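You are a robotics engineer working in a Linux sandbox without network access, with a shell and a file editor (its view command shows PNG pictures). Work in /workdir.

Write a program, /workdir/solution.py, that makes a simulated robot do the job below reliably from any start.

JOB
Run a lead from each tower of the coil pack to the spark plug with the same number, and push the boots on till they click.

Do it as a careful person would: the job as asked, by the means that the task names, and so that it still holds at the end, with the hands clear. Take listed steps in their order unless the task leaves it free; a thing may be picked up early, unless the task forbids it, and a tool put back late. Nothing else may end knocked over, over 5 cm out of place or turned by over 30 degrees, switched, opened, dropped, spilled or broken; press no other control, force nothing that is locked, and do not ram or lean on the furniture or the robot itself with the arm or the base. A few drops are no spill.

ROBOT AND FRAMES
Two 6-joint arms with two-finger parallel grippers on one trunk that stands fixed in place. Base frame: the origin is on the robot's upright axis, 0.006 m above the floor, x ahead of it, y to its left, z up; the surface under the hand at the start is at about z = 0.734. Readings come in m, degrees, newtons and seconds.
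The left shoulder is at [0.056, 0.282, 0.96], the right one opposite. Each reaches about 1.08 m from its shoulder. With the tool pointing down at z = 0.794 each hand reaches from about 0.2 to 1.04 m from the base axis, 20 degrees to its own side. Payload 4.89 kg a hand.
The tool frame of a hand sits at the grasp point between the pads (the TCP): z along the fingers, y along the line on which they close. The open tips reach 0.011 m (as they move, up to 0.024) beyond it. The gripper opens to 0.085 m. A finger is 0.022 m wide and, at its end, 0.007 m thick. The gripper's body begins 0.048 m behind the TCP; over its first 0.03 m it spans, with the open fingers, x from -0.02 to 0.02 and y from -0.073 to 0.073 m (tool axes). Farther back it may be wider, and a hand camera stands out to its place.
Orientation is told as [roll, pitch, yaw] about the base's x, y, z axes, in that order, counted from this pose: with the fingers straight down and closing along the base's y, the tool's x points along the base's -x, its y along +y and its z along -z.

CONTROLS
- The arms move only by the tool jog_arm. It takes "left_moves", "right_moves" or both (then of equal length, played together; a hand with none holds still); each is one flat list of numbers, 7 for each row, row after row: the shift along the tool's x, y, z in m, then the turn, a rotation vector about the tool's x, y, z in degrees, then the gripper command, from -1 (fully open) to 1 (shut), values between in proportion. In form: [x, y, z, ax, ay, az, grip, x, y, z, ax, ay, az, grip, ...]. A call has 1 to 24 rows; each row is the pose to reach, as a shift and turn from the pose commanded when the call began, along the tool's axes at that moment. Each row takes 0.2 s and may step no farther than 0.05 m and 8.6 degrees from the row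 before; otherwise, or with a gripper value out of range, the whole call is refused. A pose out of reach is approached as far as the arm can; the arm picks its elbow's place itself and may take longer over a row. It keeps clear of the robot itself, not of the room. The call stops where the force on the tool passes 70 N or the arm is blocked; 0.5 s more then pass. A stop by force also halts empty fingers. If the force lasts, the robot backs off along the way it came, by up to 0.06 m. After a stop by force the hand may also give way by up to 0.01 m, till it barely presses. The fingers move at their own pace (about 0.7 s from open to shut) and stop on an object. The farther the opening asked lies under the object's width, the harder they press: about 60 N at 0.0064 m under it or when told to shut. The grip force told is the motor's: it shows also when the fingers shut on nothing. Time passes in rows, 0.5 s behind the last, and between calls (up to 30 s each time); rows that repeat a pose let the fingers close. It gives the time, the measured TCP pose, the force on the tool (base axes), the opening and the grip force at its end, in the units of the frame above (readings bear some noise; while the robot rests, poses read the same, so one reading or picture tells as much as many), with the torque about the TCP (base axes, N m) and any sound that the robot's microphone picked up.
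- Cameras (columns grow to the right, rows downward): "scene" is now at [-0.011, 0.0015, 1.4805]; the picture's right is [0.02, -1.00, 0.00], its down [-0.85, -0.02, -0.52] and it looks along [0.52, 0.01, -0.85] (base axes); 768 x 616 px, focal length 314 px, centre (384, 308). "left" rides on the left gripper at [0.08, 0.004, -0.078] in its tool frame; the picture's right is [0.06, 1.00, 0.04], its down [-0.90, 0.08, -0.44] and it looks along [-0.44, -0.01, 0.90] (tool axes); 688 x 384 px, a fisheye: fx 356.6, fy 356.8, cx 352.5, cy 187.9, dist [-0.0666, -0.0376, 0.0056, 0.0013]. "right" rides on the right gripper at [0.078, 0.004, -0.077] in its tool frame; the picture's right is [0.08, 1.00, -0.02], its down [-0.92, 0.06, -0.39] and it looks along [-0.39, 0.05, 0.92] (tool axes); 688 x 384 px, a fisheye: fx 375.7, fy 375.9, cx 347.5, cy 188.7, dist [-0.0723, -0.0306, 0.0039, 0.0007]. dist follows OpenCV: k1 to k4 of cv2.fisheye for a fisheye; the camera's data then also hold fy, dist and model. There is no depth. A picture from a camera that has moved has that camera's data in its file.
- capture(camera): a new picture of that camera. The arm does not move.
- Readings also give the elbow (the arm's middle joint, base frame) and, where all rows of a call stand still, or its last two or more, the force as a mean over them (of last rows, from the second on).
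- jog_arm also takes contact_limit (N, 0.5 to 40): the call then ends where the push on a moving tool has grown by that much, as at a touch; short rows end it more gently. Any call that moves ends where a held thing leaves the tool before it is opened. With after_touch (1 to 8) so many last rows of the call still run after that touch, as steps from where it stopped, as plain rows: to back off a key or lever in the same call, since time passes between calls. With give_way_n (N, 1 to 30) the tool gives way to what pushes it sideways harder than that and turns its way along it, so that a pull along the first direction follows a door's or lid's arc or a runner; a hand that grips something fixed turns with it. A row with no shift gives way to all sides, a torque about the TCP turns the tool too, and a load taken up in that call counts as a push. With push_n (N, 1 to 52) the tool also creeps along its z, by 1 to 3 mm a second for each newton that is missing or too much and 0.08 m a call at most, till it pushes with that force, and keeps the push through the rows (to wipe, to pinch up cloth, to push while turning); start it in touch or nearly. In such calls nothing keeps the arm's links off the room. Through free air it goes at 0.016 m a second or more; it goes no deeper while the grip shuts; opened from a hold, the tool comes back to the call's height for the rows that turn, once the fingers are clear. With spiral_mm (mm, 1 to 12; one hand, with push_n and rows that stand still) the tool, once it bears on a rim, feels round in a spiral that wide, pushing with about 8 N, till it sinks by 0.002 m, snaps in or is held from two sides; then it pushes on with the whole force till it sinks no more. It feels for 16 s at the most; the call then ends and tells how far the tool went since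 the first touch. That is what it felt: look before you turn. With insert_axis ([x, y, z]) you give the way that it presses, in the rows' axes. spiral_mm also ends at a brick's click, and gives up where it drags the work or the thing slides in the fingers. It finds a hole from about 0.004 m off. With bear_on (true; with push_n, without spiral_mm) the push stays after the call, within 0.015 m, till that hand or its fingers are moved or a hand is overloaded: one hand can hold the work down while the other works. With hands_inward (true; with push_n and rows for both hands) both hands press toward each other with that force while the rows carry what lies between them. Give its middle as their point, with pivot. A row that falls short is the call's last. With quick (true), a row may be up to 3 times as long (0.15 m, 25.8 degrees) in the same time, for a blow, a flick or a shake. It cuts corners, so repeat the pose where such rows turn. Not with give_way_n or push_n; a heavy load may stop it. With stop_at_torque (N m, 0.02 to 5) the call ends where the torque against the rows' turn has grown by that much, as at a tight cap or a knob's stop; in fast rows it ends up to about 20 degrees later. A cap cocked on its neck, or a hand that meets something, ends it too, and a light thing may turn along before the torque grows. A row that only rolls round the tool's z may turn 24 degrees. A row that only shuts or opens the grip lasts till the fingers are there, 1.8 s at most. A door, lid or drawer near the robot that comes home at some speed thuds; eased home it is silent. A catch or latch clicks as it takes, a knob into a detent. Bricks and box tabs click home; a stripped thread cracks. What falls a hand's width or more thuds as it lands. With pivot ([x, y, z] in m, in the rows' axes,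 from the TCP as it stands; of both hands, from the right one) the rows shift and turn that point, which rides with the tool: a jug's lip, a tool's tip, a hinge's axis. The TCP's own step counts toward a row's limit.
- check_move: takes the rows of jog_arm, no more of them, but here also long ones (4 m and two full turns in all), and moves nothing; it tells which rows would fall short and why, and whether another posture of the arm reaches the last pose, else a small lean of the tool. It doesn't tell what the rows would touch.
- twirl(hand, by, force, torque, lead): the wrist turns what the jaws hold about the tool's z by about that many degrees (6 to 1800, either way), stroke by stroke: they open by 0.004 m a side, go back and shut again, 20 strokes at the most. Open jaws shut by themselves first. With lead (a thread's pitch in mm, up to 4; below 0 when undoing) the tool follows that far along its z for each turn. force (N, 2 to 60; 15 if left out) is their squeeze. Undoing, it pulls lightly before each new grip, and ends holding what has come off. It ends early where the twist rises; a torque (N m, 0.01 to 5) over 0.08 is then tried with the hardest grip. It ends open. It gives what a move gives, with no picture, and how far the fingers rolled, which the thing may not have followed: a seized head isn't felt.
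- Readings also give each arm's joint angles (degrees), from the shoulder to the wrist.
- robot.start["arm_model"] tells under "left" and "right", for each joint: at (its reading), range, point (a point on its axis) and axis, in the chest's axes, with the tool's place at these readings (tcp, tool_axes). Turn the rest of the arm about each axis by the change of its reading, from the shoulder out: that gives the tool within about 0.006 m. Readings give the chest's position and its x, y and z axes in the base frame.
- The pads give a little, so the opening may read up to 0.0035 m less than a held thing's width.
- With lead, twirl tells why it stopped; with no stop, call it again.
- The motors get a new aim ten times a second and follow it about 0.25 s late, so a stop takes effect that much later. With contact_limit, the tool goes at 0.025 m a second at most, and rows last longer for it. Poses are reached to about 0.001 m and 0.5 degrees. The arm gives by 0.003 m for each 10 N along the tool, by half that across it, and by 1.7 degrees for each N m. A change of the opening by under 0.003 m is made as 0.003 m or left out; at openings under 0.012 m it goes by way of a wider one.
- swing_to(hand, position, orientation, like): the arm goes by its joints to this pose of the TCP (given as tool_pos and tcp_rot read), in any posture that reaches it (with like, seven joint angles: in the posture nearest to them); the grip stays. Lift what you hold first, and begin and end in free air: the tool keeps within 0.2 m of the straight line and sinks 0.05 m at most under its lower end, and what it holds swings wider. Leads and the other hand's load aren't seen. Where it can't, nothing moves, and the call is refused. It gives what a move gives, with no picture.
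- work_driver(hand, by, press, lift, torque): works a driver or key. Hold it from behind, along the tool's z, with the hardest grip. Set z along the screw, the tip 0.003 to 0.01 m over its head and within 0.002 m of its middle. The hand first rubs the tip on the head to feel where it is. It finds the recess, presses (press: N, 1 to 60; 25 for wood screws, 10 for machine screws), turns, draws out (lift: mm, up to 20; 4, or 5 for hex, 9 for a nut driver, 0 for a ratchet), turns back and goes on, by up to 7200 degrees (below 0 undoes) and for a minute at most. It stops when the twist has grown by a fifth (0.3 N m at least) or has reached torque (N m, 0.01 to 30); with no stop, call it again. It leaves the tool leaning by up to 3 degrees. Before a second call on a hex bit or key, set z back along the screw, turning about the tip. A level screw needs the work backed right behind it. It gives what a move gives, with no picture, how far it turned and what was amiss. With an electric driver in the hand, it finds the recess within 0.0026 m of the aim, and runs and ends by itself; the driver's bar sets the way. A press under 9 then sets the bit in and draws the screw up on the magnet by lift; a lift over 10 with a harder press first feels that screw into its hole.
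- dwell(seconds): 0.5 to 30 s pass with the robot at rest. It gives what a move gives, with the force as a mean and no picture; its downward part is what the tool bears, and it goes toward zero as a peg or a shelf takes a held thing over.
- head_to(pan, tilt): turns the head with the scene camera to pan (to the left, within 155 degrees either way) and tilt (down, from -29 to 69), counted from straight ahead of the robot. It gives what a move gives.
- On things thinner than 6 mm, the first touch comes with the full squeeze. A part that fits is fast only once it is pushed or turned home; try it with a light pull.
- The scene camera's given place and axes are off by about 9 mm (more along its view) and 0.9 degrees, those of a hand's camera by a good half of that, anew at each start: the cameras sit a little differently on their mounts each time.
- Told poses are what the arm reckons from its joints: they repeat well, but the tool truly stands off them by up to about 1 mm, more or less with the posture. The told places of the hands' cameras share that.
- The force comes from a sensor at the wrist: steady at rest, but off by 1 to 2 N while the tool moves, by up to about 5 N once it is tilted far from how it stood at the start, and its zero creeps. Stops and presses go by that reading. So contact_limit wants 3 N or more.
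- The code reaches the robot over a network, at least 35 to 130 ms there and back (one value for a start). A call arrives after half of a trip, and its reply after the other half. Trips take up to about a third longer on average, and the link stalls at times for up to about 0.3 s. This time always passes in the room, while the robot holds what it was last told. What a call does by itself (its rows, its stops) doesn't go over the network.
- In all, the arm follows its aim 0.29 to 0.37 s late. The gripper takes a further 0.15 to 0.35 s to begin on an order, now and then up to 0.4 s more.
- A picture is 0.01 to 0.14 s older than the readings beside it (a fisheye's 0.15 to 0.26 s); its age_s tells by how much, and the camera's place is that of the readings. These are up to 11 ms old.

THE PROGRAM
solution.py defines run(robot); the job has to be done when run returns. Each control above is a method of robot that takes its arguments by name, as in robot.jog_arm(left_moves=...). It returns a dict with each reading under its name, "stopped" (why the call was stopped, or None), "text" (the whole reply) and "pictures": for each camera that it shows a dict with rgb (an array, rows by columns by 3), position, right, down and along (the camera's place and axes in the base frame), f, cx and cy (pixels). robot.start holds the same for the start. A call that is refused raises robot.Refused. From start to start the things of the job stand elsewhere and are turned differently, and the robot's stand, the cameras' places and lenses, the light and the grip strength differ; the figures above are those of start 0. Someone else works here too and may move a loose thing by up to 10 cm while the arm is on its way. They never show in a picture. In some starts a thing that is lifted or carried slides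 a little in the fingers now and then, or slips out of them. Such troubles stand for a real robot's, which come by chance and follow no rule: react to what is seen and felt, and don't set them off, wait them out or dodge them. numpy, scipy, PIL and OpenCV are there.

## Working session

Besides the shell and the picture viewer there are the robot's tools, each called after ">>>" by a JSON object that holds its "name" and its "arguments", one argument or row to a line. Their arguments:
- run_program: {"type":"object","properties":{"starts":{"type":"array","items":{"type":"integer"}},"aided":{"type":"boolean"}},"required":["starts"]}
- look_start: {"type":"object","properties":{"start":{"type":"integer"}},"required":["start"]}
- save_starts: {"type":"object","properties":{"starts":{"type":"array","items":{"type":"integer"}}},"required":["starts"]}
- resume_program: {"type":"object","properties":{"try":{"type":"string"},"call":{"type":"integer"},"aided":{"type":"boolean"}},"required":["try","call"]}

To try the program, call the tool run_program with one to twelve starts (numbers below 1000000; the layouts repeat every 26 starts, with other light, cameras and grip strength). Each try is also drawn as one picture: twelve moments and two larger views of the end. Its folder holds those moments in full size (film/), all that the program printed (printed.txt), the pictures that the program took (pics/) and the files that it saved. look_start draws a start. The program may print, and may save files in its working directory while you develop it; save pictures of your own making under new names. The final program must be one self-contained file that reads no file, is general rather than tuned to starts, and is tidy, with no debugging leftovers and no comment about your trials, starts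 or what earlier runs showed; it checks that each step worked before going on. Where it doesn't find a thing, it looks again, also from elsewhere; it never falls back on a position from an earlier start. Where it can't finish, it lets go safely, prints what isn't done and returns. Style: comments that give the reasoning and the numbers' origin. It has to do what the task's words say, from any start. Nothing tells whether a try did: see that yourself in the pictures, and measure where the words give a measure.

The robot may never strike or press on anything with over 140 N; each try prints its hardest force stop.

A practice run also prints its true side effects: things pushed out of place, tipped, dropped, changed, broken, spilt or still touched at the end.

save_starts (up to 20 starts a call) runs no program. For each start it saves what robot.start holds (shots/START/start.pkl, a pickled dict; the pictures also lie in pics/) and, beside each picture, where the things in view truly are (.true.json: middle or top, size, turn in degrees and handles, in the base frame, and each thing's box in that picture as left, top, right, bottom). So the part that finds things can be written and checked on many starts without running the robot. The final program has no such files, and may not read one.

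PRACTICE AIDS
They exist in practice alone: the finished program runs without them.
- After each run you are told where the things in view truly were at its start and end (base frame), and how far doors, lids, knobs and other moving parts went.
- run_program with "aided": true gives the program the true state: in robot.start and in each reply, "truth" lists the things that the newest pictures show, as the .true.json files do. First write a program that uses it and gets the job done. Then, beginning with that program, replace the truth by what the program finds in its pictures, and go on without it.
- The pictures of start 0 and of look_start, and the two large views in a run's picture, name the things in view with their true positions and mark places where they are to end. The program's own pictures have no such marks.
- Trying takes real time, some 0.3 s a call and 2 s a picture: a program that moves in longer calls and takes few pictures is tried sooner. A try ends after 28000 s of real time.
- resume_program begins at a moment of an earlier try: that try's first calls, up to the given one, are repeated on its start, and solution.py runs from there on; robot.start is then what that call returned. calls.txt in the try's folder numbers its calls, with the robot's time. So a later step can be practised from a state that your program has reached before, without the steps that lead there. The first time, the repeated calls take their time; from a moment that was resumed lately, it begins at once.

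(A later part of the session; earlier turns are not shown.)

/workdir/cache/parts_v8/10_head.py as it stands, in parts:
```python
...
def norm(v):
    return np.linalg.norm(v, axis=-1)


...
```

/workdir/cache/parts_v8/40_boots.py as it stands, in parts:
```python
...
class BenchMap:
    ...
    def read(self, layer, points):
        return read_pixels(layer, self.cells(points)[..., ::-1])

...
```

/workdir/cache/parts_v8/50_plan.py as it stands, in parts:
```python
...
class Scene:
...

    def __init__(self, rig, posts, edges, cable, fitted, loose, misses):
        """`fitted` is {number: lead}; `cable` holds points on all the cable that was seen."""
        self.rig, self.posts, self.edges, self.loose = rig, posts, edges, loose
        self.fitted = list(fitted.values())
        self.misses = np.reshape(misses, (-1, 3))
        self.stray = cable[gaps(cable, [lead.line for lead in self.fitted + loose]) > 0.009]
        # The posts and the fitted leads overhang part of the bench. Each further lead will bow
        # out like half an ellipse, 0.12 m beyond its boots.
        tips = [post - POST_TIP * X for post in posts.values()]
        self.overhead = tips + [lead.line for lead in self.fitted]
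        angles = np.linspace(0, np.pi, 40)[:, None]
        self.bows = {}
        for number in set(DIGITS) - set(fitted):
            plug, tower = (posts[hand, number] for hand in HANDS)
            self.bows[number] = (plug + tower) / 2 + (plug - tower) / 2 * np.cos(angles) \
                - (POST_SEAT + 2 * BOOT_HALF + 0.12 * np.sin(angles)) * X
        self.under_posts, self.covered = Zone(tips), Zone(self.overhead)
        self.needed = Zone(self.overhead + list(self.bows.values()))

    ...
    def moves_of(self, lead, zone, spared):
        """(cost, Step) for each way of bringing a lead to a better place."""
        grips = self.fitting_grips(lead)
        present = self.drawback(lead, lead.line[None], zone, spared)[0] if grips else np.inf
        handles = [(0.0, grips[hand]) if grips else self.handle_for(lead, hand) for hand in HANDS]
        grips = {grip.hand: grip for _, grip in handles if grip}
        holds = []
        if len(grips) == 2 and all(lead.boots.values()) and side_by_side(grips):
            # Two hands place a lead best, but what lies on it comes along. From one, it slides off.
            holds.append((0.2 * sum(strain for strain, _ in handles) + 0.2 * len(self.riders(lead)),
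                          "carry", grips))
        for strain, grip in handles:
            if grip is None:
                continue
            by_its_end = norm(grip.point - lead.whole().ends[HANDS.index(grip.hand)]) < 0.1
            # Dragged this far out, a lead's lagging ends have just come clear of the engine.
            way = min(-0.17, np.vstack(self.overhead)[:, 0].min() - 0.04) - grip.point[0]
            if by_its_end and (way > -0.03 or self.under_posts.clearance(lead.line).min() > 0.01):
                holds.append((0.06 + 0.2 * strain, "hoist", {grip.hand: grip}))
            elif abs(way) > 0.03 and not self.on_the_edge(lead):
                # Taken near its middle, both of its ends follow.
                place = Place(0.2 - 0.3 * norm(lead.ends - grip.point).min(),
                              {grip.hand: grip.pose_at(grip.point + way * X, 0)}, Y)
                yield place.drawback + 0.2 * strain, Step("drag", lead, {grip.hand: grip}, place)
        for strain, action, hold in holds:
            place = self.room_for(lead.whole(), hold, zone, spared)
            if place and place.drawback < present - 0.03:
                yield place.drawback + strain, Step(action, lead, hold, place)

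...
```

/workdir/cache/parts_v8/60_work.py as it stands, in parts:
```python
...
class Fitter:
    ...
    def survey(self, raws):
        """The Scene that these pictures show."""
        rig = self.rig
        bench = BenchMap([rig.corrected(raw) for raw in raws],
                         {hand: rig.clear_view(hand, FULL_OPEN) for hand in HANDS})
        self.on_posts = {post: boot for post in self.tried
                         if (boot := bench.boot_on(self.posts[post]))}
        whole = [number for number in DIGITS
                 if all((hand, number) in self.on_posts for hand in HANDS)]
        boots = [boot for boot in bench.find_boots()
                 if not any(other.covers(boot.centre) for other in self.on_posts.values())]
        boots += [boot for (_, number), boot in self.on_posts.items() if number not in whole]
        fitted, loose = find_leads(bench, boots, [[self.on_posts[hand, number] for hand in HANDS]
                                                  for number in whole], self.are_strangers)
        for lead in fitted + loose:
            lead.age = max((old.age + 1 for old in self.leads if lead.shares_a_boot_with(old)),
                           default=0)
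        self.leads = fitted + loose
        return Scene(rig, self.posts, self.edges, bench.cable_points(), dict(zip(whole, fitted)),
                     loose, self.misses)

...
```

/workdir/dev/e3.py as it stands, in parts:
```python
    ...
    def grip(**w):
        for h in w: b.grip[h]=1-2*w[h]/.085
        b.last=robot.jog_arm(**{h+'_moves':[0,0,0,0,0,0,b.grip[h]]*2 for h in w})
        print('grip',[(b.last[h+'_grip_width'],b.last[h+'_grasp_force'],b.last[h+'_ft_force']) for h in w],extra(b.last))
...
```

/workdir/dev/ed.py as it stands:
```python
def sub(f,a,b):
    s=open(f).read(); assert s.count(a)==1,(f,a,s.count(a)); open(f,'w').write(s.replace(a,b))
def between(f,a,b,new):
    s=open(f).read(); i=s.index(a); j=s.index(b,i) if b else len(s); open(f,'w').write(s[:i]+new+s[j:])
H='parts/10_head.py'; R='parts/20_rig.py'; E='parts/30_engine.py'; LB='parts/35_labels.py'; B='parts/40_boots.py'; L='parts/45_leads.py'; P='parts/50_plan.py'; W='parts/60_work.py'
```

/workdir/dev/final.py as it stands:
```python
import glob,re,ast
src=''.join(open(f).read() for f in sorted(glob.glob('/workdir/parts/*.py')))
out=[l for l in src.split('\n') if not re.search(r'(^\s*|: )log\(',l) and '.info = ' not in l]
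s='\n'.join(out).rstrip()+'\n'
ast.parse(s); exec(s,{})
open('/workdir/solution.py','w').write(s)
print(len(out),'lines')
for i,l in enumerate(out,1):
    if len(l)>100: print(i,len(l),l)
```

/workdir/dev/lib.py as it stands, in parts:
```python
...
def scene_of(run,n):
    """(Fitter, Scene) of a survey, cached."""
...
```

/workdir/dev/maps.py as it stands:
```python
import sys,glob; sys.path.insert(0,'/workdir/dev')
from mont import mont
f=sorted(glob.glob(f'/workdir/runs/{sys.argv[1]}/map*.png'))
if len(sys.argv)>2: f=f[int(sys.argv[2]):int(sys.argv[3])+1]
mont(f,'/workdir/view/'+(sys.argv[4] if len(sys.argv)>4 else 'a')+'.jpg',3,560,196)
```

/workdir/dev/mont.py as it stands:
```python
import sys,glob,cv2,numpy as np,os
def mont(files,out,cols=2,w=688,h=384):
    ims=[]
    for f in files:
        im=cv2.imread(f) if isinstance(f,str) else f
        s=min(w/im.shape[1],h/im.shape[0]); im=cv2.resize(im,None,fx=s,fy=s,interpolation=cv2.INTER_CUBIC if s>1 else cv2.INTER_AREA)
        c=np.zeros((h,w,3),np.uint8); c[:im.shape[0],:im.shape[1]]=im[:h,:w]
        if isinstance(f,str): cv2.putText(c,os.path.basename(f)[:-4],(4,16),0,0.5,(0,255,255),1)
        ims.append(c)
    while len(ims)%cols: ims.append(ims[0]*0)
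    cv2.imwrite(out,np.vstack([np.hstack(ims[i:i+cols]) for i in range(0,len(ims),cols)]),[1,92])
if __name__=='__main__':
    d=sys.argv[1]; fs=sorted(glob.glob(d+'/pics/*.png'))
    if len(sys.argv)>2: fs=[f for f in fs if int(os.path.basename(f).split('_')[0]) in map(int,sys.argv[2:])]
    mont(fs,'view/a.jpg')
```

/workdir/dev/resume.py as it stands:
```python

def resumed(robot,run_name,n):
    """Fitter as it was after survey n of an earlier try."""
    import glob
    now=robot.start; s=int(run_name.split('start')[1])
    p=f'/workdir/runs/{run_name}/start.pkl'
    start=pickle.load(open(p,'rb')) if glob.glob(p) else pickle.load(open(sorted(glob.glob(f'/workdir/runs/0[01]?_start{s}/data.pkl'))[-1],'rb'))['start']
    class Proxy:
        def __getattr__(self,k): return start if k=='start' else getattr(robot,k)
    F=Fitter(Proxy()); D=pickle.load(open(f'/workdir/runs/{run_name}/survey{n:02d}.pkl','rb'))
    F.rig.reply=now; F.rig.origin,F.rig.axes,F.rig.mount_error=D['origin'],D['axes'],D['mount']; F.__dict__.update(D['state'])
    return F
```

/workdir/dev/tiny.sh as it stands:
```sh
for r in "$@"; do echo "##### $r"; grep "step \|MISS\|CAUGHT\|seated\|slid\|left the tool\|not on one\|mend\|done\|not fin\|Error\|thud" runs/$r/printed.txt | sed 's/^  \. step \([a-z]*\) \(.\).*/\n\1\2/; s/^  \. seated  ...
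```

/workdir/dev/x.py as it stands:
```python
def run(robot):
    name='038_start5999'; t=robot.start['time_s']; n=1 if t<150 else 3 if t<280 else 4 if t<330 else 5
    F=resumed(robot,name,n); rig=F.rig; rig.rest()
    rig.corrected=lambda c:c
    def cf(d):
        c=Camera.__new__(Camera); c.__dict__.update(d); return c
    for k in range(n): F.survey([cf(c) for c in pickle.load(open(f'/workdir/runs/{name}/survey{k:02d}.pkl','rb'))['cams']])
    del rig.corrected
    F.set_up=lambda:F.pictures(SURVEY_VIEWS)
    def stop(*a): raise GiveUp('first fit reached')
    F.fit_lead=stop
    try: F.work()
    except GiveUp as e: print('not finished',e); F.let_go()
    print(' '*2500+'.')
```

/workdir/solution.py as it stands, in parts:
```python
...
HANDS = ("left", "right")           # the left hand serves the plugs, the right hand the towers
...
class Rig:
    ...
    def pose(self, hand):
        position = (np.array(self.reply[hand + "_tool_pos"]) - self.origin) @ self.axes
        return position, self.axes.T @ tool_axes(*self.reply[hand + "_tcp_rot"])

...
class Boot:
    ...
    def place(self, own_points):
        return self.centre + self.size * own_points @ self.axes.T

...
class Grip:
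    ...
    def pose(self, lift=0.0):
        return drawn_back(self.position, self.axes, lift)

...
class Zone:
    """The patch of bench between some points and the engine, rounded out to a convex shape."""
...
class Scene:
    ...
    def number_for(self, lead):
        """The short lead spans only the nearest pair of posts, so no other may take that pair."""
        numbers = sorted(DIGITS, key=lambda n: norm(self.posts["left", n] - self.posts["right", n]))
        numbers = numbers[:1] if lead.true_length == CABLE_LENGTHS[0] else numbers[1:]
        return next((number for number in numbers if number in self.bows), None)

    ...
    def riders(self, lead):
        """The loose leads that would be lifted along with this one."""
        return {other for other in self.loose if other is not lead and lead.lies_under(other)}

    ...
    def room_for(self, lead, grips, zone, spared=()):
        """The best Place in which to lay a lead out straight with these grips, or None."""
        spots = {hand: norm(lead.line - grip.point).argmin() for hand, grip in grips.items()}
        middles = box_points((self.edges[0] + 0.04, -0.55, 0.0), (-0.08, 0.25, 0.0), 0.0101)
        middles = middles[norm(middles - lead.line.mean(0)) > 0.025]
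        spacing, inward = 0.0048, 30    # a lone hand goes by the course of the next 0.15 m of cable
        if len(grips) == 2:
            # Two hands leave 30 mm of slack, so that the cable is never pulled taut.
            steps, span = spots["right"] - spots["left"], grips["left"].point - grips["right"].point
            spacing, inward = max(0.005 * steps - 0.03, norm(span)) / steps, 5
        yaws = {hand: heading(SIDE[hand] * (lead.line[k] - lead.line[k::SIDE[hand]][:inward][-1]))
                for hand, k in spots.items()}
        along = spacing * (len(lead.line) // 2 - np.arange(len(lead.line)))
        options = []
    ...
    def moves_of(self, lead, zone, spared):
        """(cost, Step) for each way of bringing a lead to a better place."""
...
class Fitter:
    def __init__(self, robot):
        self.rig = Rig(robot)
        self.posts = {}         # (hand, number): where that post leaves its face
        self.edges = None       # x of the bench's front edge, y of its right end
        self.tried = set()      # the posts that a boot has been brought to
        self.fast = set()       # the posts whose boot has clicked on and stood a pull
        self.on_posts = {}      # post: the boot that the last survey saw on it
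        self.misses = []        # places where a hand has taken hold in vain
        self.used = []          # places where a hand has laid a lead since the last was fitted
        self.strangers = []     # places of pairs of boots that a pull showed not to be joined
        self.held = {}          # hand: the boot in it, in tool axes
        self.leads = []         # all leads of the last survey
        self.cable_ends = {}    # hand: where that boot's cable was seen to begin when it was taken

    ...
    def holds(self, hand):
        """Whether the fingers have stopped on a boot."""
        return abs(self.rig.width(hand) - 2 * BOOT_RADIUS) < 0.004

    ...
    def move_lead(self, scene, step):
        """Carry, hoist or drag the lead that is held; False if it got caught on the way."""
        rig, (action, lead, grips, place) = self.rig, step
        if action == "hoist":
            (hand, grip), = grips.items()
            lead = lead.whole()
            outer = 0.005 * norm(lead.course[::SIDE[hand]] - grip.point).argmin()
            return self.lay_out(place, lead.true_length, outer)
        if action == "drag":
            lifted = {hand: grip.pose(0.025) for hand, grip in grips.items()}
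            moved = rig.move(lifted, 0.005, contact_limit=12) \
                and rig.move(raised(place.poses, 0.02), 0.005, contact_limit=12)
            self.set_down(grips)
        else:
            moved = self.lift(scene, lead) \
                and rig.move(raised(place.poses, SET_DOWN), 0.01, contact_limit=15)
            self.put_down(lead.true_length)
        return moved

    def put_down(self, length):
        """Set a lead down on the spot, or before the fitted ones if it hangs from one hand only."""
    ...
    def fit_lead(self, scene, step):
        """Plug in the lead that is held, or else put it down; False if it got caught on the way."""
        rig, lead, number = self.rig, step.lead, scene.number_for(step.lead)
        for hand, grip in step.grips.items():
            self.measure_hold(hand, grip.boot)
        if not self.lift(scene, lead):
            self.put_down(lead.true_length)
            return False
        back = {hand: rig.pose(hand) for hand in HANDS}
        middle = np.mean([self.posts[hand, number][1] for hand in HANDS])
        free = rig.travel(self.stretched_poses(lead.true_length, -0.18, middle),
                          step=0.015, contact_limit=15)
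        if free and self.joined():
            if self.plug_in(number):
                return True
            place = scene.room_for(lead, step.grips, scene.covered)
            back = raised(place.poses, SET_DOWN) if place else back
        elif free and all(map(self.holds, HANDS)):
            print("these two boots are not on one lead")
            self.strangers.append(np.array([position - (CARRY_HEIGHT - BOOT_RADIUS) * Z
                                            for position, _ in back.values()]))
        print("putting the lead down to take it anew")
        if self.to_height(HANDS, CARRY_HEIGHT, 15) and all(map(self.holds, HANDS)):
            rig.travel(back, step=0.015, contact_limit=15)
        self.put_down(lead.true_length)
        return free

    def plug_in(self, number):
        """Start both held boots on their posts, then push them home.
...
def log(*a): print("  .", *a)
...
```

```bash
cd /workdir && grep -v "^  . L" runs/040_start5999/printed.txt | cut -c1-260; python3 dev/maps.py 040_start5999 3 8
```

```text
=== survey 0 robot 257 real 283 MB 231
=== survey 1 robot 257 real 285 MB 236
=== survey 2 robot 257 real 289 MB 237
=== survey 3 robot 278 real 312 MB 238
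  . plans [(1, 1, True, [3], []), (0, 0, True, [1, 3], []), (3, 1, False, [1], []), (2, 3, True, [1, 3], [1, 3])]
  . moves [(0.231, 3, 'drag')]
  . step drag 3 [('l', array([-0.089,  0.119,  0.007]), -20, [], False)] [(array([-0.17 ,  0.119]), -20)] 90
  . widths [0.0052] [array([ 0.1991, -0.0195, -0.1   ])]
=== survey 4 robot 326 real 388 MB 239
  . plans [(0, 1, True, [1, 2, 3], []), (1, 2, True, [1, 2, 3], [2]), (2, 4, True, [1, 2, 3], [1, 3]), (3, 0, False, [1, 2, 3], [])]
  . moves [(0.715, 1, 'carry'), (0.722, 1, 'hoist'), (0.633, 1, 'hoist'), (2.444, 2, 'carry'), (2.899, 2, 'hoist'), (2.113, 2, 'hoist'), (0.75, 3, 'hoist')]
  . step hoist 1 [('r', array([-0.134, -0.248,  0.009]), -63, [], True)] [(array([-0.12 , -0.641]), -83)] 106
  . hover right [ 0.0006 -0.0002  0.    ] 0.92
  . widths [0.0184] [array([-0.0097, -0.0995,  0.5   ])]
  . REPLY 374.2 None ['heard: thud, thud'] [('right', array([-0.1202, -0.6408,  0.0549]), array([-0.1,  0.1,  0.6]), 0.0184)]
=== survey 5 robot 401 real 509 MB 246
  . plans [(2, 0, True, [], []), (0, 2, True, [2], []), (1, 5, True, [2], [])]
  . step fit 2 [('l', array([-0.206, -0.286,  0.01 ]), 99, [], True), ('r', array([-0.119, -0.641,  0.01 ]), -81, [], True)]
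  . hover left [-0.0016  0.0005  0.    ] 0.86
  . hover right [ 0.0005 -0.0002  0.    ] 0.92
  . widths [0.0184, 0.0184] [array([ 0.0898, -0.1093,  0.6   ]), array([ 0.1796, -0.2185,  0.5   ])]
not finished first fit reached
                                                                                                                                                                                                                                                                    
```

View /workdir/runs/040_start5999/film.png

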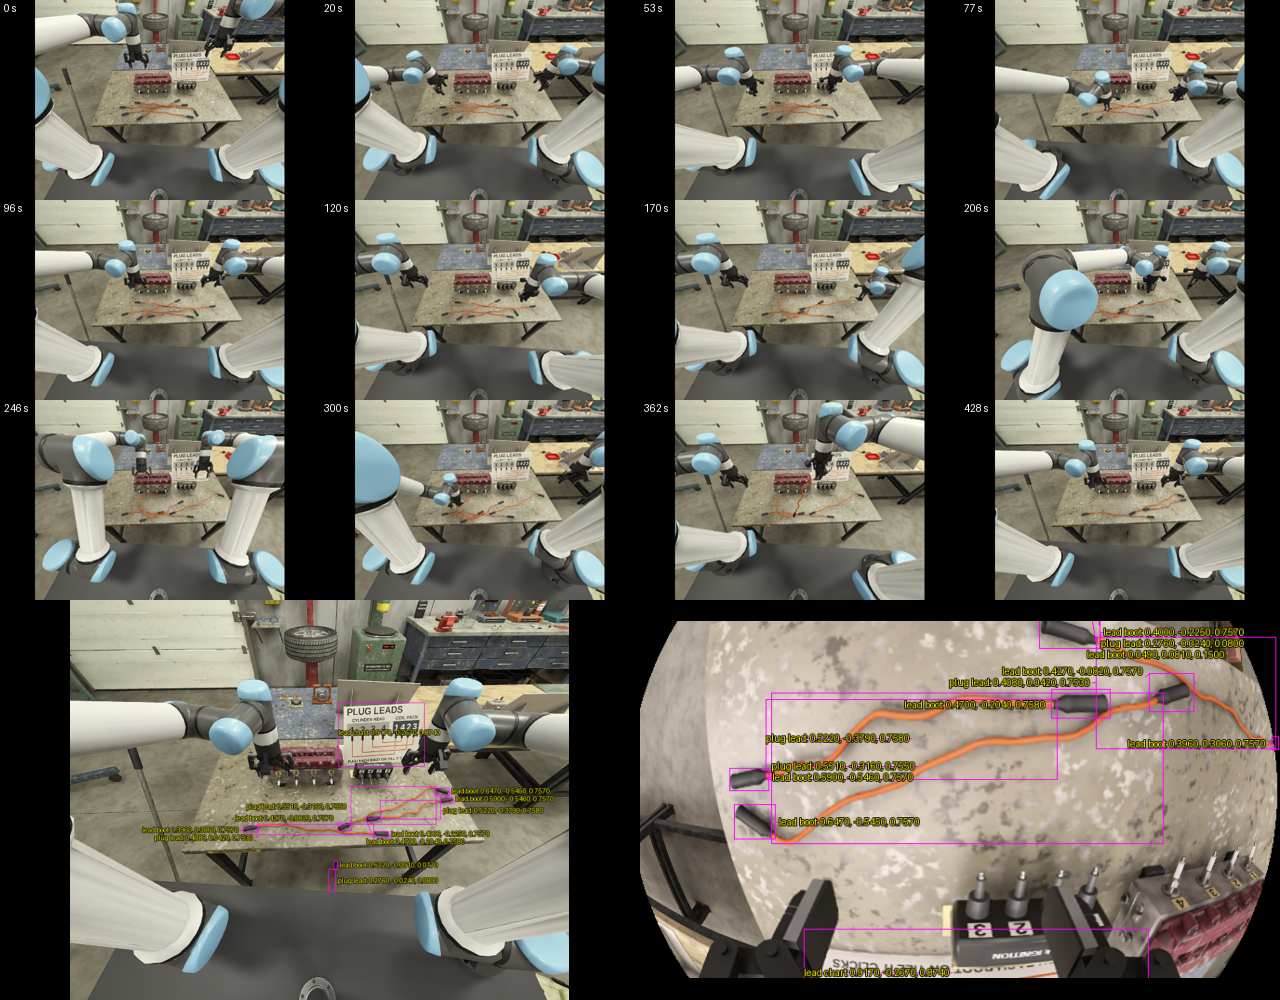

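```bash
cd /workdir && cat > dev/disturb.py <<'EOF'
import glob,re,sys,numpy as np
from numpy import array
rows=[]
for f in sorted(glob.glob('runs/0[2-9]*_start*/printed.txt')):
    if int(f[5:8])<int(sys.argv[1]): continue
    S=open(f).read().split('=== survey')[1:]
    def leads(s):
        out=[]
        for l in s.split('\n'):
            if l.startswith('  . L '):
                try: out.append([b and b[0] for b in eval(l[l.index('['):])])
                except Exception: pass
        return out
    for i,(a,b) in enumerate(zip(S,S[1:])):
        m=re.search(r'\. step (\w+) (\d)',a); p=re.search(r'\. plans (.*)',a)
        if not m or not p or 'MISS' in a: continue
        k=int(m[2]); riders={q[0]:q[-1] for q in eval(p[1])}[k]
        A,B=leads(a),leads(b); pts=[x for l in B for x in l if x is not None]
        d=[min([np.linalg.norm(x-y) for y in pts],default=1) for j,l in enumerate(A) if j!=k for x in l if x is not None]
        p2=re.search(r'\. plans (.*)',b)
        rows.append((m[1],len(riders),max(d,default=0),f.split('/')[1],i,len(pts)-sum(x is not None for l in A for x in l)))
for act in ('fit','carry','hoist','drag'):
    for r in (0,1):
        R=[x for x in rows if x[0]==act and min(x[1],1)==r]; d=np.array([x[2] for x in R])
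        if len(R): print(act,'riders' if r else 'none',len(R),'>2cm',(d>.02).sum(),'>5cm',(d>.05).sum(),'>10cm',(d>.1).sum(),[(x[3].replace('_start',':'),x[4],round(float(x[2]),2)) for x in R if x[2]>.05 or r][:40])
EOF
python3 dev/disturb.py 20
```

```text
fit none 202 >2cm 5 >5cm 3 >10cm 1 [('023:113', 4, 0.09), ('024:113', 6, 0.07), ('036:140', 8, 0.13)]
carry none 115 >2cm 14 >5cm 8 >10cm 3 [('023:71', 0, 0.11), ('023:71', 1, 0.15), ('024:113', 3, 0.06), ('024:56', 2, 0.05), ('031:139', 0, 0.08), ('031:146', 0, 0.17), ('036:149', 0, 0.07), ('036:149', 1, 0.08)]
hoist none 41 >2cm 5 >5cm 3 >10cm 2 [('024:49', 0, 0.12), ('031:144', 5, 0.08), ('032:138', 5, 0.19)]
hoist riders 2 >2cm 1 >5cm 1 >10cm 0 [('036:149', 6, 0.0), ('040:5999', 4, 0.09)]
drag none 26 >2cm 9 >5cm 6 >10cm 3 [('023:43', 1, 0.07), ('024:113', 1, 0.07), ('032:138', 7, 0.25), ('036:140', 4, 0.22), ('036:147', 1, 0.07), ('036:148', 1, 0.13)]
```

```bash
cd /workdir && python3 - <<'EOF'
exec(open('dev/ed.py').read())
between(P,"                # The first 0.12 m of a hoisted lead","            elif abs(way) > 0.03:",'''                holds.append((0.06 + 0.2 * strain + 0.3 * (not by_its_end) + len(self.riders(lead)),
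                              "hoist", {grip.hand: grip}))
''')
between(P,"            # Two hands place a lead best","        for strain, grip in handles:\n            if grip is None",'''            # Two hands place a lead best and keep it low; a hoist throws off what lies on it.
            holds.append((0.2 * sum(strain for strain, _ in handles), "carry", grips))
''')
EOF
sed -i "s/^    F.fit_lead=stop/    ns=Scene.next_step\n    def ns2(s,i):\n        r=ns(s,i)\n        if r and r.action=='fit': stop()\n        return r\n    Scene.next_step=ns2/" dev/x.py
cat parts/*.py dev/tail.py dev/resume.py dev/x.py > solution.py; python3 -c "exec(open('solution.py').read())"
```

```text
(no output)
```

>>> {"name": "resume_program", "arguments": {
  "try": "038_start5999",
  "call": 78
}}

```text
start 5999: the program ran to its end; ended at 348 s after 133 calls; force stops 0; side effects: none; picture: runs/041_start5999/film.png
truly, at the start (base frame, m): plug lead middle [0.425, 0.044, 0.753]; lead boot middle [0.395, 0.305, 0.757], turned -157.0 degrees; lead boot middle [0.401, -0.221, 0.757], turned -9.0 degrees; plug lead middle [0.496, -0.04, 0.755]; lead boot middle [0.516, 0.224, 0.758], turned -146.0 degrees; lead boot middle [0.438, -0.276, 0.757], turned -71.0 degrees; plug lead middle [0.483, 0.076, 0.757]; lead boot middle [0.461, 0.342, 0.757], turned -177.0 degrees; lead boot middle [0.514, -0.189, 0.758], turned -18.0 degrees; plug lead middle [0.472, 0.032, 0.756]; lead boot middle [0.366, 0.18, 0.758], turned 37.0 degrees; lead boot middle [0.556, -0.127, 0.757], turned -147.0 degrees; lead chart middle [0.917, -0.267, 0.874], turned -81.0 degrees
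truly, at the end (base frame, m): plug lead middle [0.425, 0.043, 0.753]; lead boot middle [0.395, 0.305, 0.757], turned -157.0 degrees; lead boot middle [0.401, -0.221, 0.757], turned -9.0 degrees; plug lead middle [0.486, -0.22, 0.755]; lead boot middle [0.444, 0.041, 0.758], turned -167.0 degrees; lead boot middle [0.518, -0.469, 0.758], turned -20.0 degrees; plug lead middle [0.473, 0.178, 0.753]; lead boot middle [0.408, 0.437, 0.759], turned -73.0 degrees; lead boot middle [0.525, -0.084, 0.758], turned -108.0 degrees; plug lead middle [0.464, -0.369, 0.756]; lead boot middle [0.448, -0.188, 0.759], turned -172.0 degrees; lead boot middle [0.5, -0.546, 0.758], turned 0.0 degrees; lead chart middle [0.917, -0.267, 0.874], turned -81.0 degrees
                                                                                                                                                                                                                                                                                                                                                                                                                                                                                                                                                                                                                                                                                                                                                                                                                                                                                                                                                                                                                                                                                                                                                                                                                                                                                                                                                                                                                                                                                                                                                                                                                                                                                                         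                                                                                                                                                                                                                                                                                                                                                                                                                                                                                                                                                                                                                                                                                                                                                                                                                                                                                         .
```

>>> {"name": "resume_program", "arguments": {
  "try": "038_start5999",
  "call": 187
}}

```text
start 5999: the program ran to its end; ended at 680 s after 233 calls; force stops 0; side effects: wj lead3 a on the floor; wj lead3 b on the floor; picture: runs/042_start5999/film.png
truly, at the start (base frame, m): plug lead middle [0.425, 0.044, 0.753]; lead boot middle [0.395, 0.305, 0.757], turned -157.0 degrees; lead boot middle [0.401, -0.221, 0.757], turned -9.0 degrees; plug lead middle [0.496, -0.04, 0.755]; lead boot middle [0.516, 0.224, 0.758], turned -146.0 degrees; lead boot middle [0.438, -0.276, 0.757], turned -71.0 degrees; plug lead middle [0.483, 0.076, 0.757]; lead boot middle [0.461, 0.342, 0.757], turned -177.0 degrees; lead boot middle [0.514, -0.189, 0.758], turned -18.0 degrees; plug lead middle [0.472, 0.032, 0.756]; lead boot middle [0.366, 0.18, 0.758], turned 37.0 degrees; lead boot middle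 [0.556, -0.127, 0.757], turned -147.0 degrees; lead chart middle [0.917, -0.267, 0.874], turned -81.0 degrees
truly, at the end (base frame, m): plug lead middle [0.41, 0.041, 0.753]; lead boot middle [0.396, 0.305, 0.757], turned -163.0 degrees; lead boot middle [0.4, -0.225, 0.757], turned -3.0 degrees; plug lead middle [0.549, -0.318, 0.755]; lead boot middle [0.426, -0.083, 0.757], turned -154.0 degrees; lead boot middle [0.647, -0.545, 0.757], turned -26.0 degrees; plug lead middle [0.33, -0.441, 0.016]; lead boot middle [0.412, -0.627, 0.017], turned -5.0 degrees; lead boot middle [0.134, -0.476, 0.018], turned -47.0 degrees; plug lead middle [0.426, -0.005, 0.756]; lead boot middle [0.333, 0.152, 0.759], turned -145.0 degrees; lead boot middle [0.535, -0.149, 0.758], turned 25.0 degrees; lead chart middle [0.917, -0.267, 0.874], turned -81.0 degrees
                                                                                                                                                                                                                                                                                                                                                                                                                                                                                                                                                                                                                                                                                                                                                                                                                                                                                                                                                                                                                                                                                                                                                                                                                                                                                                                                                                                                                                                                                                                                                                                          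                                                                                                                                                                                                                                                                                                                                                                                                                                                                                                                                                                                                                                                                                                                                                                                                                                                                                                                                                                                                        .
```

>>> {"name": "resume_program", "arguments": {
  "try": "038_start5999",
  "call": 221
}}

```text
start 5999: the program ran to its end; ended at 925 s after 343 calls; force stops 0; side effects: wj lead1 a on the floor; wj lead1 b on the floor; wj lead4 a on the floor; wj lead4 b on the floor; picture: runs/043_start5999/film.png
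truly, at the start (base frame, m): plug lead middle [0.425, 0.044, 0.753]; lead boot middle [0.395, 0.305, 0.757], turned -157.0 degrees; lead boot middle [0.401, -0.221, 0.757], turned -9.0 degrees; plug lead middle [0.496, -0.04, 0.755]; lead boot middle [0.516, 0.224, 0.758], turned -146.0 degrees; lead boot middle [0.438, -0.276, 0.757], turned -71.0 degrees; plug lead middle [0.483, 0.076, 0.757]; lead boot middle [0.461, 0.342, 0.757], turned -177.0 degrees; lead boot middle [0.514, -0.189, 0.758], turned -18.0 degrees; plug lead middle [0.472, 0.032, 0.756]; lead boot middle [0.366, 0.18, 0.758], turned 37.0 degrees; lead boot middle [0.556, -0.127, 0.757], turned -147.0 degrees; lead chart middle [0.917, -0.267, 0.874], turned -81.0 degrees
truly, at the end (base frame, m): plug lead middle [0.354, -0.228, 0.017]; lead boot middle [0.155, -0.277, 0.021], turned 111.0 degrees; lead boot middle [0.487, -0.402, 0.017], turned -173.0 degrees; plug lead middle [0.551, -0.207, 0.754]; lead boot middle [0.444, 0.036, 0.757], turned -155.0 degrees; lead boot middle [0.612, -0.445, 0.757], turned -39.0 degrees; plug lead middle [0.471, -0.293, 0.757]; lead boot middle [0.486, -0.559, 0.757], turned 10.0 degrees; lead boot middle [0.533, -0.05, 0.758], turned 132.0 degrees; plug lead middle [0.245, -0.201, 0.016]; lead boot middle [0.416, -0.137, 0.018], turned 113.0 degrees; lead boot middle [0.081, -0.278, 0.018], turned -75.0 degrees; lead chart middle [0.917, -0.267, 0.874], turned -81.0 degrees
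                                                                                                                                                                                                                                                                                                                                                                                                                                                                                                                                                                                                                                                                                                                                                                                                                                                                                                                                                                                                                                                                                                                                                                                                                                                                                                                                                                                                                                                                                                                                                                                                                                                                                                                                                                                                                                                                                                                                                                                                                                                                                                                                                                                                                                                                                                                                                                                                                                                                                                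                                                                                                  .
```

```bash
cd /workdir && sh dev/tiny.sh 041_start5999; for r in 042 043; do echo "## $r"; grep "step\|thud\|MISS\|CAUGHT\|===" runs/${r}_start5999/printed.txt | sed 's/array//g' | cut -c1-200 | tail -n +5 | head -24; done; python3 dev/maps.py 042_start5999 4 9 a; python3 dev/maps.py 043_start5999 5 13 b
```

```text
##### 041_start5999
 carry0 | carry1 | hoist3 not finished first fit reached 
## 042
=== survey 4 robot 330 real 101 MB 240
  . step hoist 3 [('l', ([-0.075,  0.13 ,  0.005]), -36, [], False)] [(([-0.119,  0.209]), 35)] 74
  . CAUGHT
=== survey 5 robot 384 real 181 MB 245
  . step hoist 3 [('r', ([-0.268,  0.04 ,  0.016]), 4, [], False)] [(([-0.138, -0.576]), 107)] 106
  . CAUGHT
=== survey 6 robot 445 real 261 MB 246
  . step hoist 3 [('l', ([-0.245,  0.044,  0.018]), -3, [], False)] [(([-0.167,  0.176]), -101)] 82
  . CAUGHT
=== survey 7 robot 499 real 335 MB 247
  . step hoist 3 [('r', ([-0.077,  0.037,  0.014]), -9, [], False)] [(([-0.234, -0.566]), -101)] 86
  . CAUGHT
=== survey 8 robot 548 real 395 MB 247
  . step hoist 3 [('l', ([-0.185,  0.038,  0.025]), 8, [], False)] [(([-0.166,  0.094]), -91)] 78
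  . CAUGHT
=== survey 9 robot 597 real 458 MB 247
  . step hoist 3 [('r', ([-0.097,  0.029,  0.016]), -10, [], False)] [(([-0.193, -0.552]), -96)] 94
  . REPLY 657.9 None ['heard: thud, thud'] [('right', ([-0.1936, -0.5514,  0.0474]), ([ 0.2, -0.2, -0.2]), 0.0568)]
=== survey 10 robot 676 real 556 MB 247
## 043
=== survey 4 robot 353 real 71 MB 238
=== survey 5 robot 382 real 95 MB 238
  . step hoist 3 [('l', ([-0.075,  0.128,  0.006]), -20, [], False)] [(([-0.131,  0.271]), 68)] 78
  . CAUGHT
=== survey 6 robot 435 real 159 MB 247
  . step hoist 3 [('l', ([-0.095,  0.142,  0.008]), -16, [], False)] [(([-0.18 ,  0.254]), 74)] 86
  . CAUGHT
=== survey 7 robot 491 real 226 MB 253
  . step hoist 3 [('l', ([-0.115,  0.152,  0.011]), -14, [], False)] [(([-0.109,  0.236]), 57)] 74
  . CAUGHT
=== survey 8 robot 545 real 292 MB 253
  . step hoist 3 [('l', ([-0.072,  0.146,  0.015]), -26, [], False)] [(([-0.088,  0.283]), 56)] 74
  . CAUGHT
=== survey 9 robot 600 real 360 MB 253
  . step carry 0 [('l', ([-0.238, -0.162,  0.01 ]), 110, [], True), ('r', ([-0.064, -0.645,  0.011]), -121, [], True)] [(([-0.136,  0.057]), 98), (([-0.064, -0.452]), -82)] 98
=== survey 10 robot 667 real 450 MB 253
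  . step carry 0 [('l', ([-0.136,  0.058,  0.009]), 90, [], True), ('r', ([-0.073, -0.45 ,  0.009]), -115, [], True)] [(([-0.126,  0.006]), 98), (([-0.055, -0.501]), -82)] 98
=== survey 11 robot 729 real 532 MB 253
  . step carry 0 [('l', ([-0.127,  0.007,  0.01 ]), 91, [], True), ('r', ([-0.069, -0.502,  0.013]), -119, [], True)] [(([-0.126, -0.044]), 98), (([-0.055, -0.552]), -82)] 98
=== survey 12 robot 790 real 609 MB 253
  . step hoist 3 [('l', ([-0.08 ,  0.164,  0.008]), -18, [], False)] [(([-0.118,  0.322]), 59)] 78
  . CAUGHT
=== survey 13 robot 843 real 674 MB 253
  . step carry 2 [('l', ([-0.23 ,  0.228,  0.009]), 100, [], True), ('r', ([-0.3  , -0.055,  0.01 ]), -76, [], False)] [(([-0.228, -0.294]), 90), (([-0.228, -0.585]), -83)] 90
```

View /workdir/view/a.jpg

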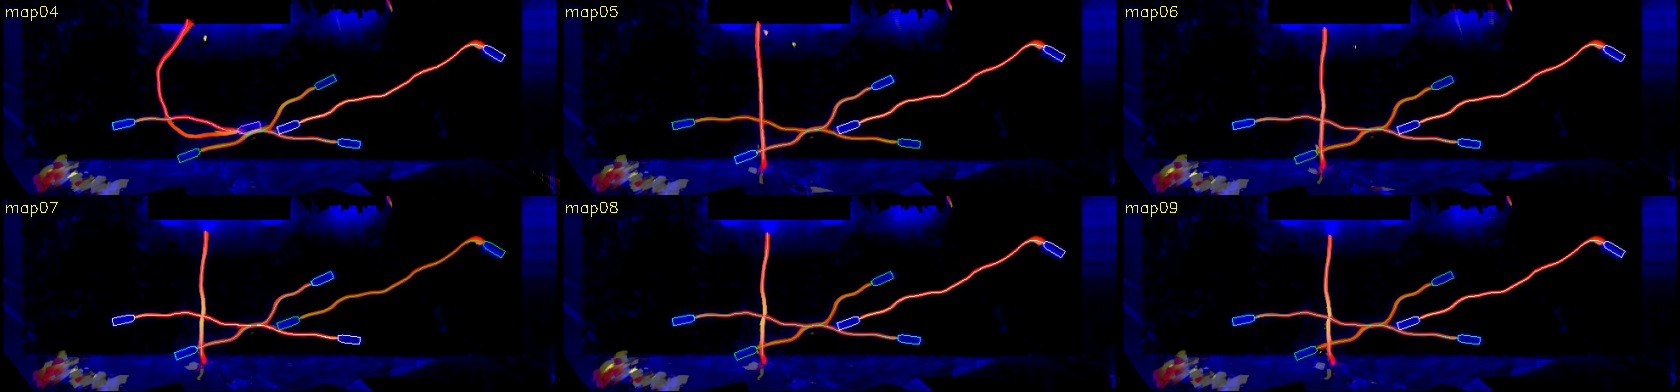

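View /workdir/view/b.jpg

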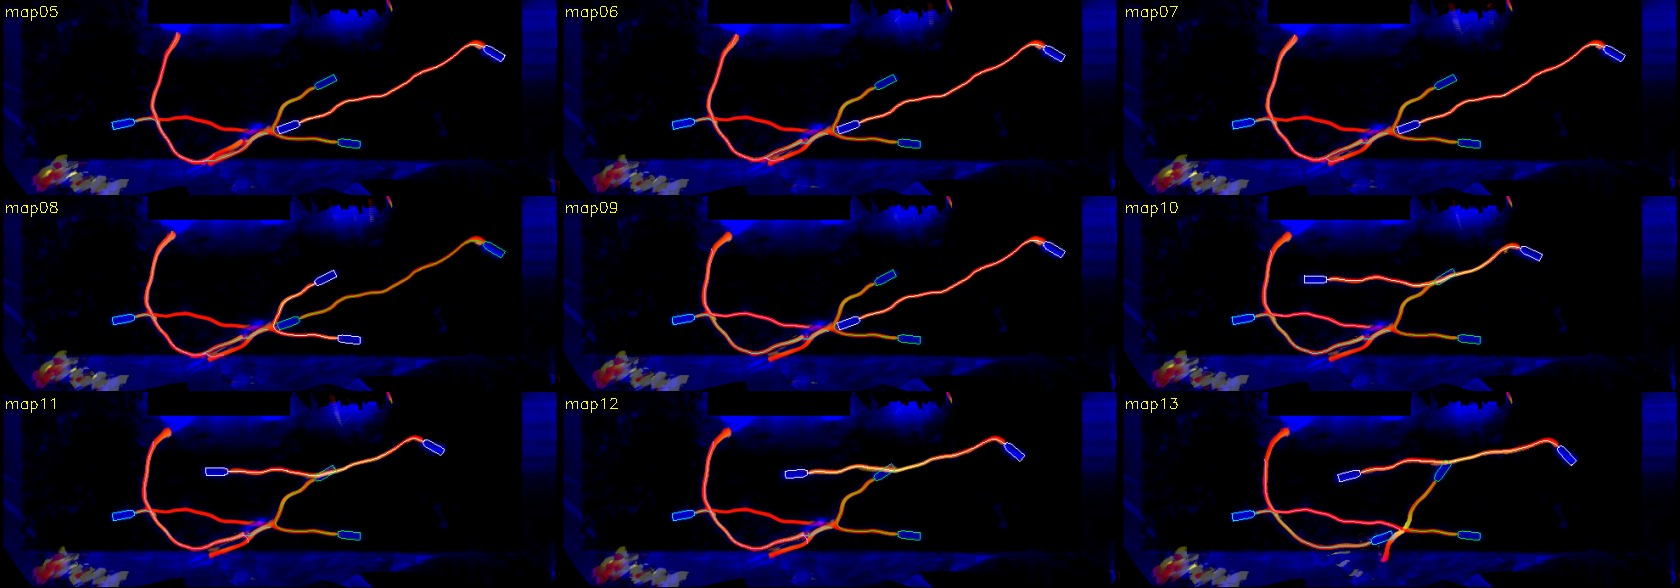

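```bash
cd /workdir && for r in 042 043; do echo "## $r"; grep "REPLY" runs/${r}_start5999/printed.txt | sed 's/array//g' | cut -c1-260 | head -12; done
```

```text
## 042
  . REPLY 354.1 stopped in row 7 (left hand): the force on the tool changed by as much as was asked; the commanded pose now li [] [('left', ([-0.099 ,  0.1023,  0.132 ]), ([ 4.7, -2.5, -6.9]), 0.0056)]
  . REPLY 412.6 stopped in row 14 (right hand): the force on the tool changed by as much as was asked; the commanded pose now  [] [('right', ([-0.2107,  0.0976,  0.2586]), ([ 5. , -1.1, -6.3]), 0.0052)]
  . REPLY 468.5 stopped in row 9 (left hand): the force on the tool changed by as much as was asked; the commanded pose now li [] [('left', ([-0.2164,  0.0075,  0.1811]), ([ 6.8,  0.5, -7.1]), 0.0052)]
  . REPLY 518.5 stopped in row 2 (right hand): the force on the tool changed by as much as was asked; the commanded pose now l [] [('right', ([-0.0836,  0.0422,  0.0557]), ([ 5.6, -0.6, -4.3]), 0.0056)]
  . REPLY 568.0 stopped in row 5 (left hand): the force on the tool changed by as much as was asked; the commanded pose now li [] [('left', ([-0.183 ,  0.0191,  0.1154]), ([ 6.3, -0.1, -4.9]), 0.0056)]
  . REPLY 657.9 None ['heard: thud, thud'] [('right', ([-0.1936, -0.5514,  0.0474]), ([ 0.2, -0.2, -0.2]), 0.0568)]
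## 043
  . REPLY 406.0 stopped in row 3 (left hand): the force on the tool changed by as much as was asked; the commanded pose now li [] [('left', ([-0.0819,  0.1182,  0.0617]), ([ 5.3, -2.1, -6.1]), 0.0056)]
  . REPLY 460.6 stopped in row 3 (left hand): the force on the tool changed by as much as was asked; the commanded pose now li [] [('left', ([-0.1028,  0.1285,  0.0701]), ([ 6.8, -3.5, -5.4]), 0.0052)]
  . REPLY 516.7 stopped in row 4 (left hand): the force on the tool changed by as much as was asked; the commanded pose now li [] [('left', ([-0.1215,  0.1363,  0.0832]), ([ 6.2, -3.1, -4.8]), 0.0052)]
  . REPLY 570.0 stopped in row 3 (left hand): the force on the tool changed by as much as was asked; the commanded pose now li [] [('left', ([-0.0774,  0.1359,  0.0639]), ([ 5. , -4.1, -5.7]), 0.0056)]
  . REPLY 814.4 stopped in row 4 (left hand): the force on the tool changed by as much as was asked; the commanded pose now li [] [('left', ([-0.0901,  0.1501,  0.075 ]), ([ 5.3, -4.8, -3.1]), 0.006)]
  . REPLY 896.8 stopped in row 4 (left hand): the force on the tool changed by as much as was asked; the commanded pose now li [] [('left', ([-0.2279, -0.2947,  0.0479]), ([-1. , -0.1,  0.3]), 0.0188), ('right', ([-0.2284, -0.5853,  0.0453]), ([-0.4, -0.6, -0.
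  . REPLY 898.3 None ['heard: thud, thud'] [('left', ([-0.2279, -0.2947,  0.0478]), ([-0.4, -0.2, -0.2]), 0.0296), ('right', ([-0.2284, -0.5853,  0.0453]), ([-0.1, -0.1,  0.1]), 0.0152)]
  . REPLY 901.4 None ['heard: thud, thud'] [('left', ([-0.2281, -0.294 ,  0.0655]), ([-0.9, -0.4, -0.4]), 0.0564), ('right', ([-0.2284, -0.5848,  0.0632]), ([-0.3, -0.1,  0. ]), 0.0556)]
```

```bash
cd /workdir && cp cache/parts_v8/*.py parts/ && python3 - <<'EOF'
exec(open('dev/ed.py').read())
sub(P,"cable, fitted, loose, misses):","cable, fitted, loose, misses, laid):")
sub(P,"        self.misses = np.reshape(misses, (-1, 3))\n","        self.misses, self.laid = np.reshape(misses, (-1, 3)), np.reshape(laid, (-1, 2))\n")
sub(P,"""        spacing, inward = 0.0048, 30 ""","""        # A kinked lead that has sprung out of the place it was laid in would do so again nearby.
        distances = norm(middles - lead.line.mean(0))
        repeats = np.sum(norm(self.laid - lead.ends.mean(0)[:2]) < 0.04)
        way_costs = 0.03 * distances + repeats * np.maximum(0.15 - distances, 0)
        spacing, inward = 0.0048, 30 """)
sub(P,"""spared) \\
                + 0.03 * norm(middles - lead.line.mean(0))""","spared) + way_costs")
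sub(W,"        self.strangers = [] ","        self.laid = []          # x, y of the places that leads were carried to since the last fit\n        self.strangers = [] ")
sub(W,"loose, self.misses)","loose, self.misses, self.laid)")
sub(W,"""            self.put_down(lead.true_length)
        return moved""","""            self.put_down(lead.true_length)
            self.laid.append(np.mean([rig.pose(hand)[0][:2] for hand in HANDS], axis=0))
        return moved""")
sub(W,"""            if self.plug_in(number):
""","""            if self.plug_in(number):
                self.laid = []
""")
between(P,"            # Two hands place a lead best","        for strain, grip in handles:\n            if grip is None",'''            holds.append((0.2 * sum(strain for strain, _ in handles), "carry", grips))
''')
sub(P,"""                holds.append((0.06 + 0.2 * strain, "hoist", {grip.hand: grip}))
""","""                # One hand places a lead less well than two, and throws off what lies on it.
                holds.append((0.06 + 0.2 * strain + len(self.riders(lead)), "hoist",
                              {grip.hand: grip}))
""")
EOF
diff -r cache/parts_v8 parts; cat parts/*.py dev/tail.py dev/resume.py dev/x.py > solution.py; python3 -c "exec(open('solution.py').read())"
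python3 - <<'EOF'
exec(open('/workdir/dev/lib.py').read())
np.set_printoptions(legacy='1.25')
for n in (6,7,8):
  F,sc=scene_of('038_start5999',n)
  l=[l for l in sc.loose if l.length>.47][0]
  for laid in ([],[[-0.1,-0.1975]]):
    sc.laid=np.reshape(laid,(-1,2))
    z=Zone(sc.overhead+[sc.bows[sc.number_for(l)]])
    print(n,laid,[(round(c,3),s.action,[p.round(3)[:2].tolist() for p,a in s.place.poses.values()]) for c,s in sc.moves_of(l,sc.covered,set(sc.loose))])
EOF
```

```text
diff -r cache/parts_v8/50_plan.py parts/50_plan.py
80c80
<     def __init__(self, rig, posts, edges, cable, fitted, loose, misses):
---
>     def __init__(self, rig, posts, edges, cable, fitted, loose, misses, laid):
84c84
<         self.misses = np.reshape(misses, (-1, 3))
---
>         self.misses, self.laid = np.reshape(misses, (-1, 3)), np.reshape(laid, (-1, 2))
248a249,252
>         # A kinked lead that has sprung out of the place it was laid in would do so again nearby.
>         distances = norm(middles - lead.line.mean(0))
>         repeats = np.sum(norm(self.laid - lead.ends.mean(0)[:2]) < 0.04)
>         way_costs = 0.03 * distances + repeats * np.maximum(0.15 - distances, 0)
265,266c269
<             costs = self.drawback(lead, lines, zone, spared) \
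<                 + 0.03 * norm(middles - lead.line.mean(0))
---
>             costs = self.drawback(lead, lines, zone, spared) + way_costs
293,295c296
<             # Two hands place a lead best, but what lies on it comes along. From one, it slides off.
<             holds.append((0.2 * sum(strain for strain, _ in handles) + 0.2 * len(self.riders(lead)),
<                           "carry", grips))
---
>             holds.append((0.2 * sum(strain for strain, _ in handles), "carry", grips))
303c304,306
<                 holds.append((0.06 + 0.2 * strain, "hoist", {grip.hand: grip}))
---
>                 # One hand places a lead less well than two, and throws off what lies on it.
>                 holds.append((0.06 + 0.2 * strain + len(self.riders(lead)), "hoist",
>                               {grip.hand: grip}))
diff -r cache/parts_v8/60_work.py parts/60_work.py
39a40
>         self.laid = []          # x, y of the places that leads were carried to since the last fit
110c111
<                      loose, self.misses)
---
>                      loose, self.misses, self.laid)
301a303
>             self.laid.append(np.mean([rig.pose(hand)[0][:2] for hand in HANDS], axis=0))
362a365
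>                 self.laid = []
6 [] [(0.003, 'carry', [[-0.136, 0.058], [-0.064, -0.453]]), (0.21, 'hoist', [[-0.129, 0.359]]), (0.075, 'hoist', [[-0.054, -0.502]])]
6 [[-0.1, -0.1975]] [(0.047, 'carry', [[-0.108, -0.091], [-0.072, -0.605]]), (0.21, 'hoist', [[-0.129, 0.359]]), (0.108, 'hoist', [[-0.072, -0.604]])]
7 [] [(0.003, 'carry', [[-0.136, 0.046], [-0.064, -0.462]]), (0.209, 'hoist', [[-0.129, 0.359]]), (0.074, 'hoist', [[-0.054, -0.502]])]
7 [[-0.1, -0.1975]] [(0.051, 'carry', [[-0.108, -0.092], [-0.072, -0.604]]), (0.209, 'hoist', [[-0.129, 0.359]]), (0.11, 'hoist', [[-0.072, -0.604]])]
8 [] [(0.004, 'carry', [[-0.136, 0.055], [-0.065, -0.45]]), (0.209, 'hoist', [[-0.129, 0.359]]), (0.074, 'hoist', [[-0.054, -0.502]])]
8 [[-0.1, -0.1975]] [(0.061, 'carry', [[-0.108, -0.093], [-0.072, -0.602]]), (0.209, 'hoist', [[-0.129, 0.359]]), (0.121, 'hoist', [[-0.072, -0.604]])]
```

```bash
cd /workdir && python3 dev/final.py && wc -l solution.py && grep -c "log(" solution.py; awk 'length>100' solution.py | wc -l; cp solution.py cache/final_v9.py; rm -rf cache/parts_v9; cp -r parts cache/parts_v9
```

```text
1885 lines
1884 solution.py
1
0
```

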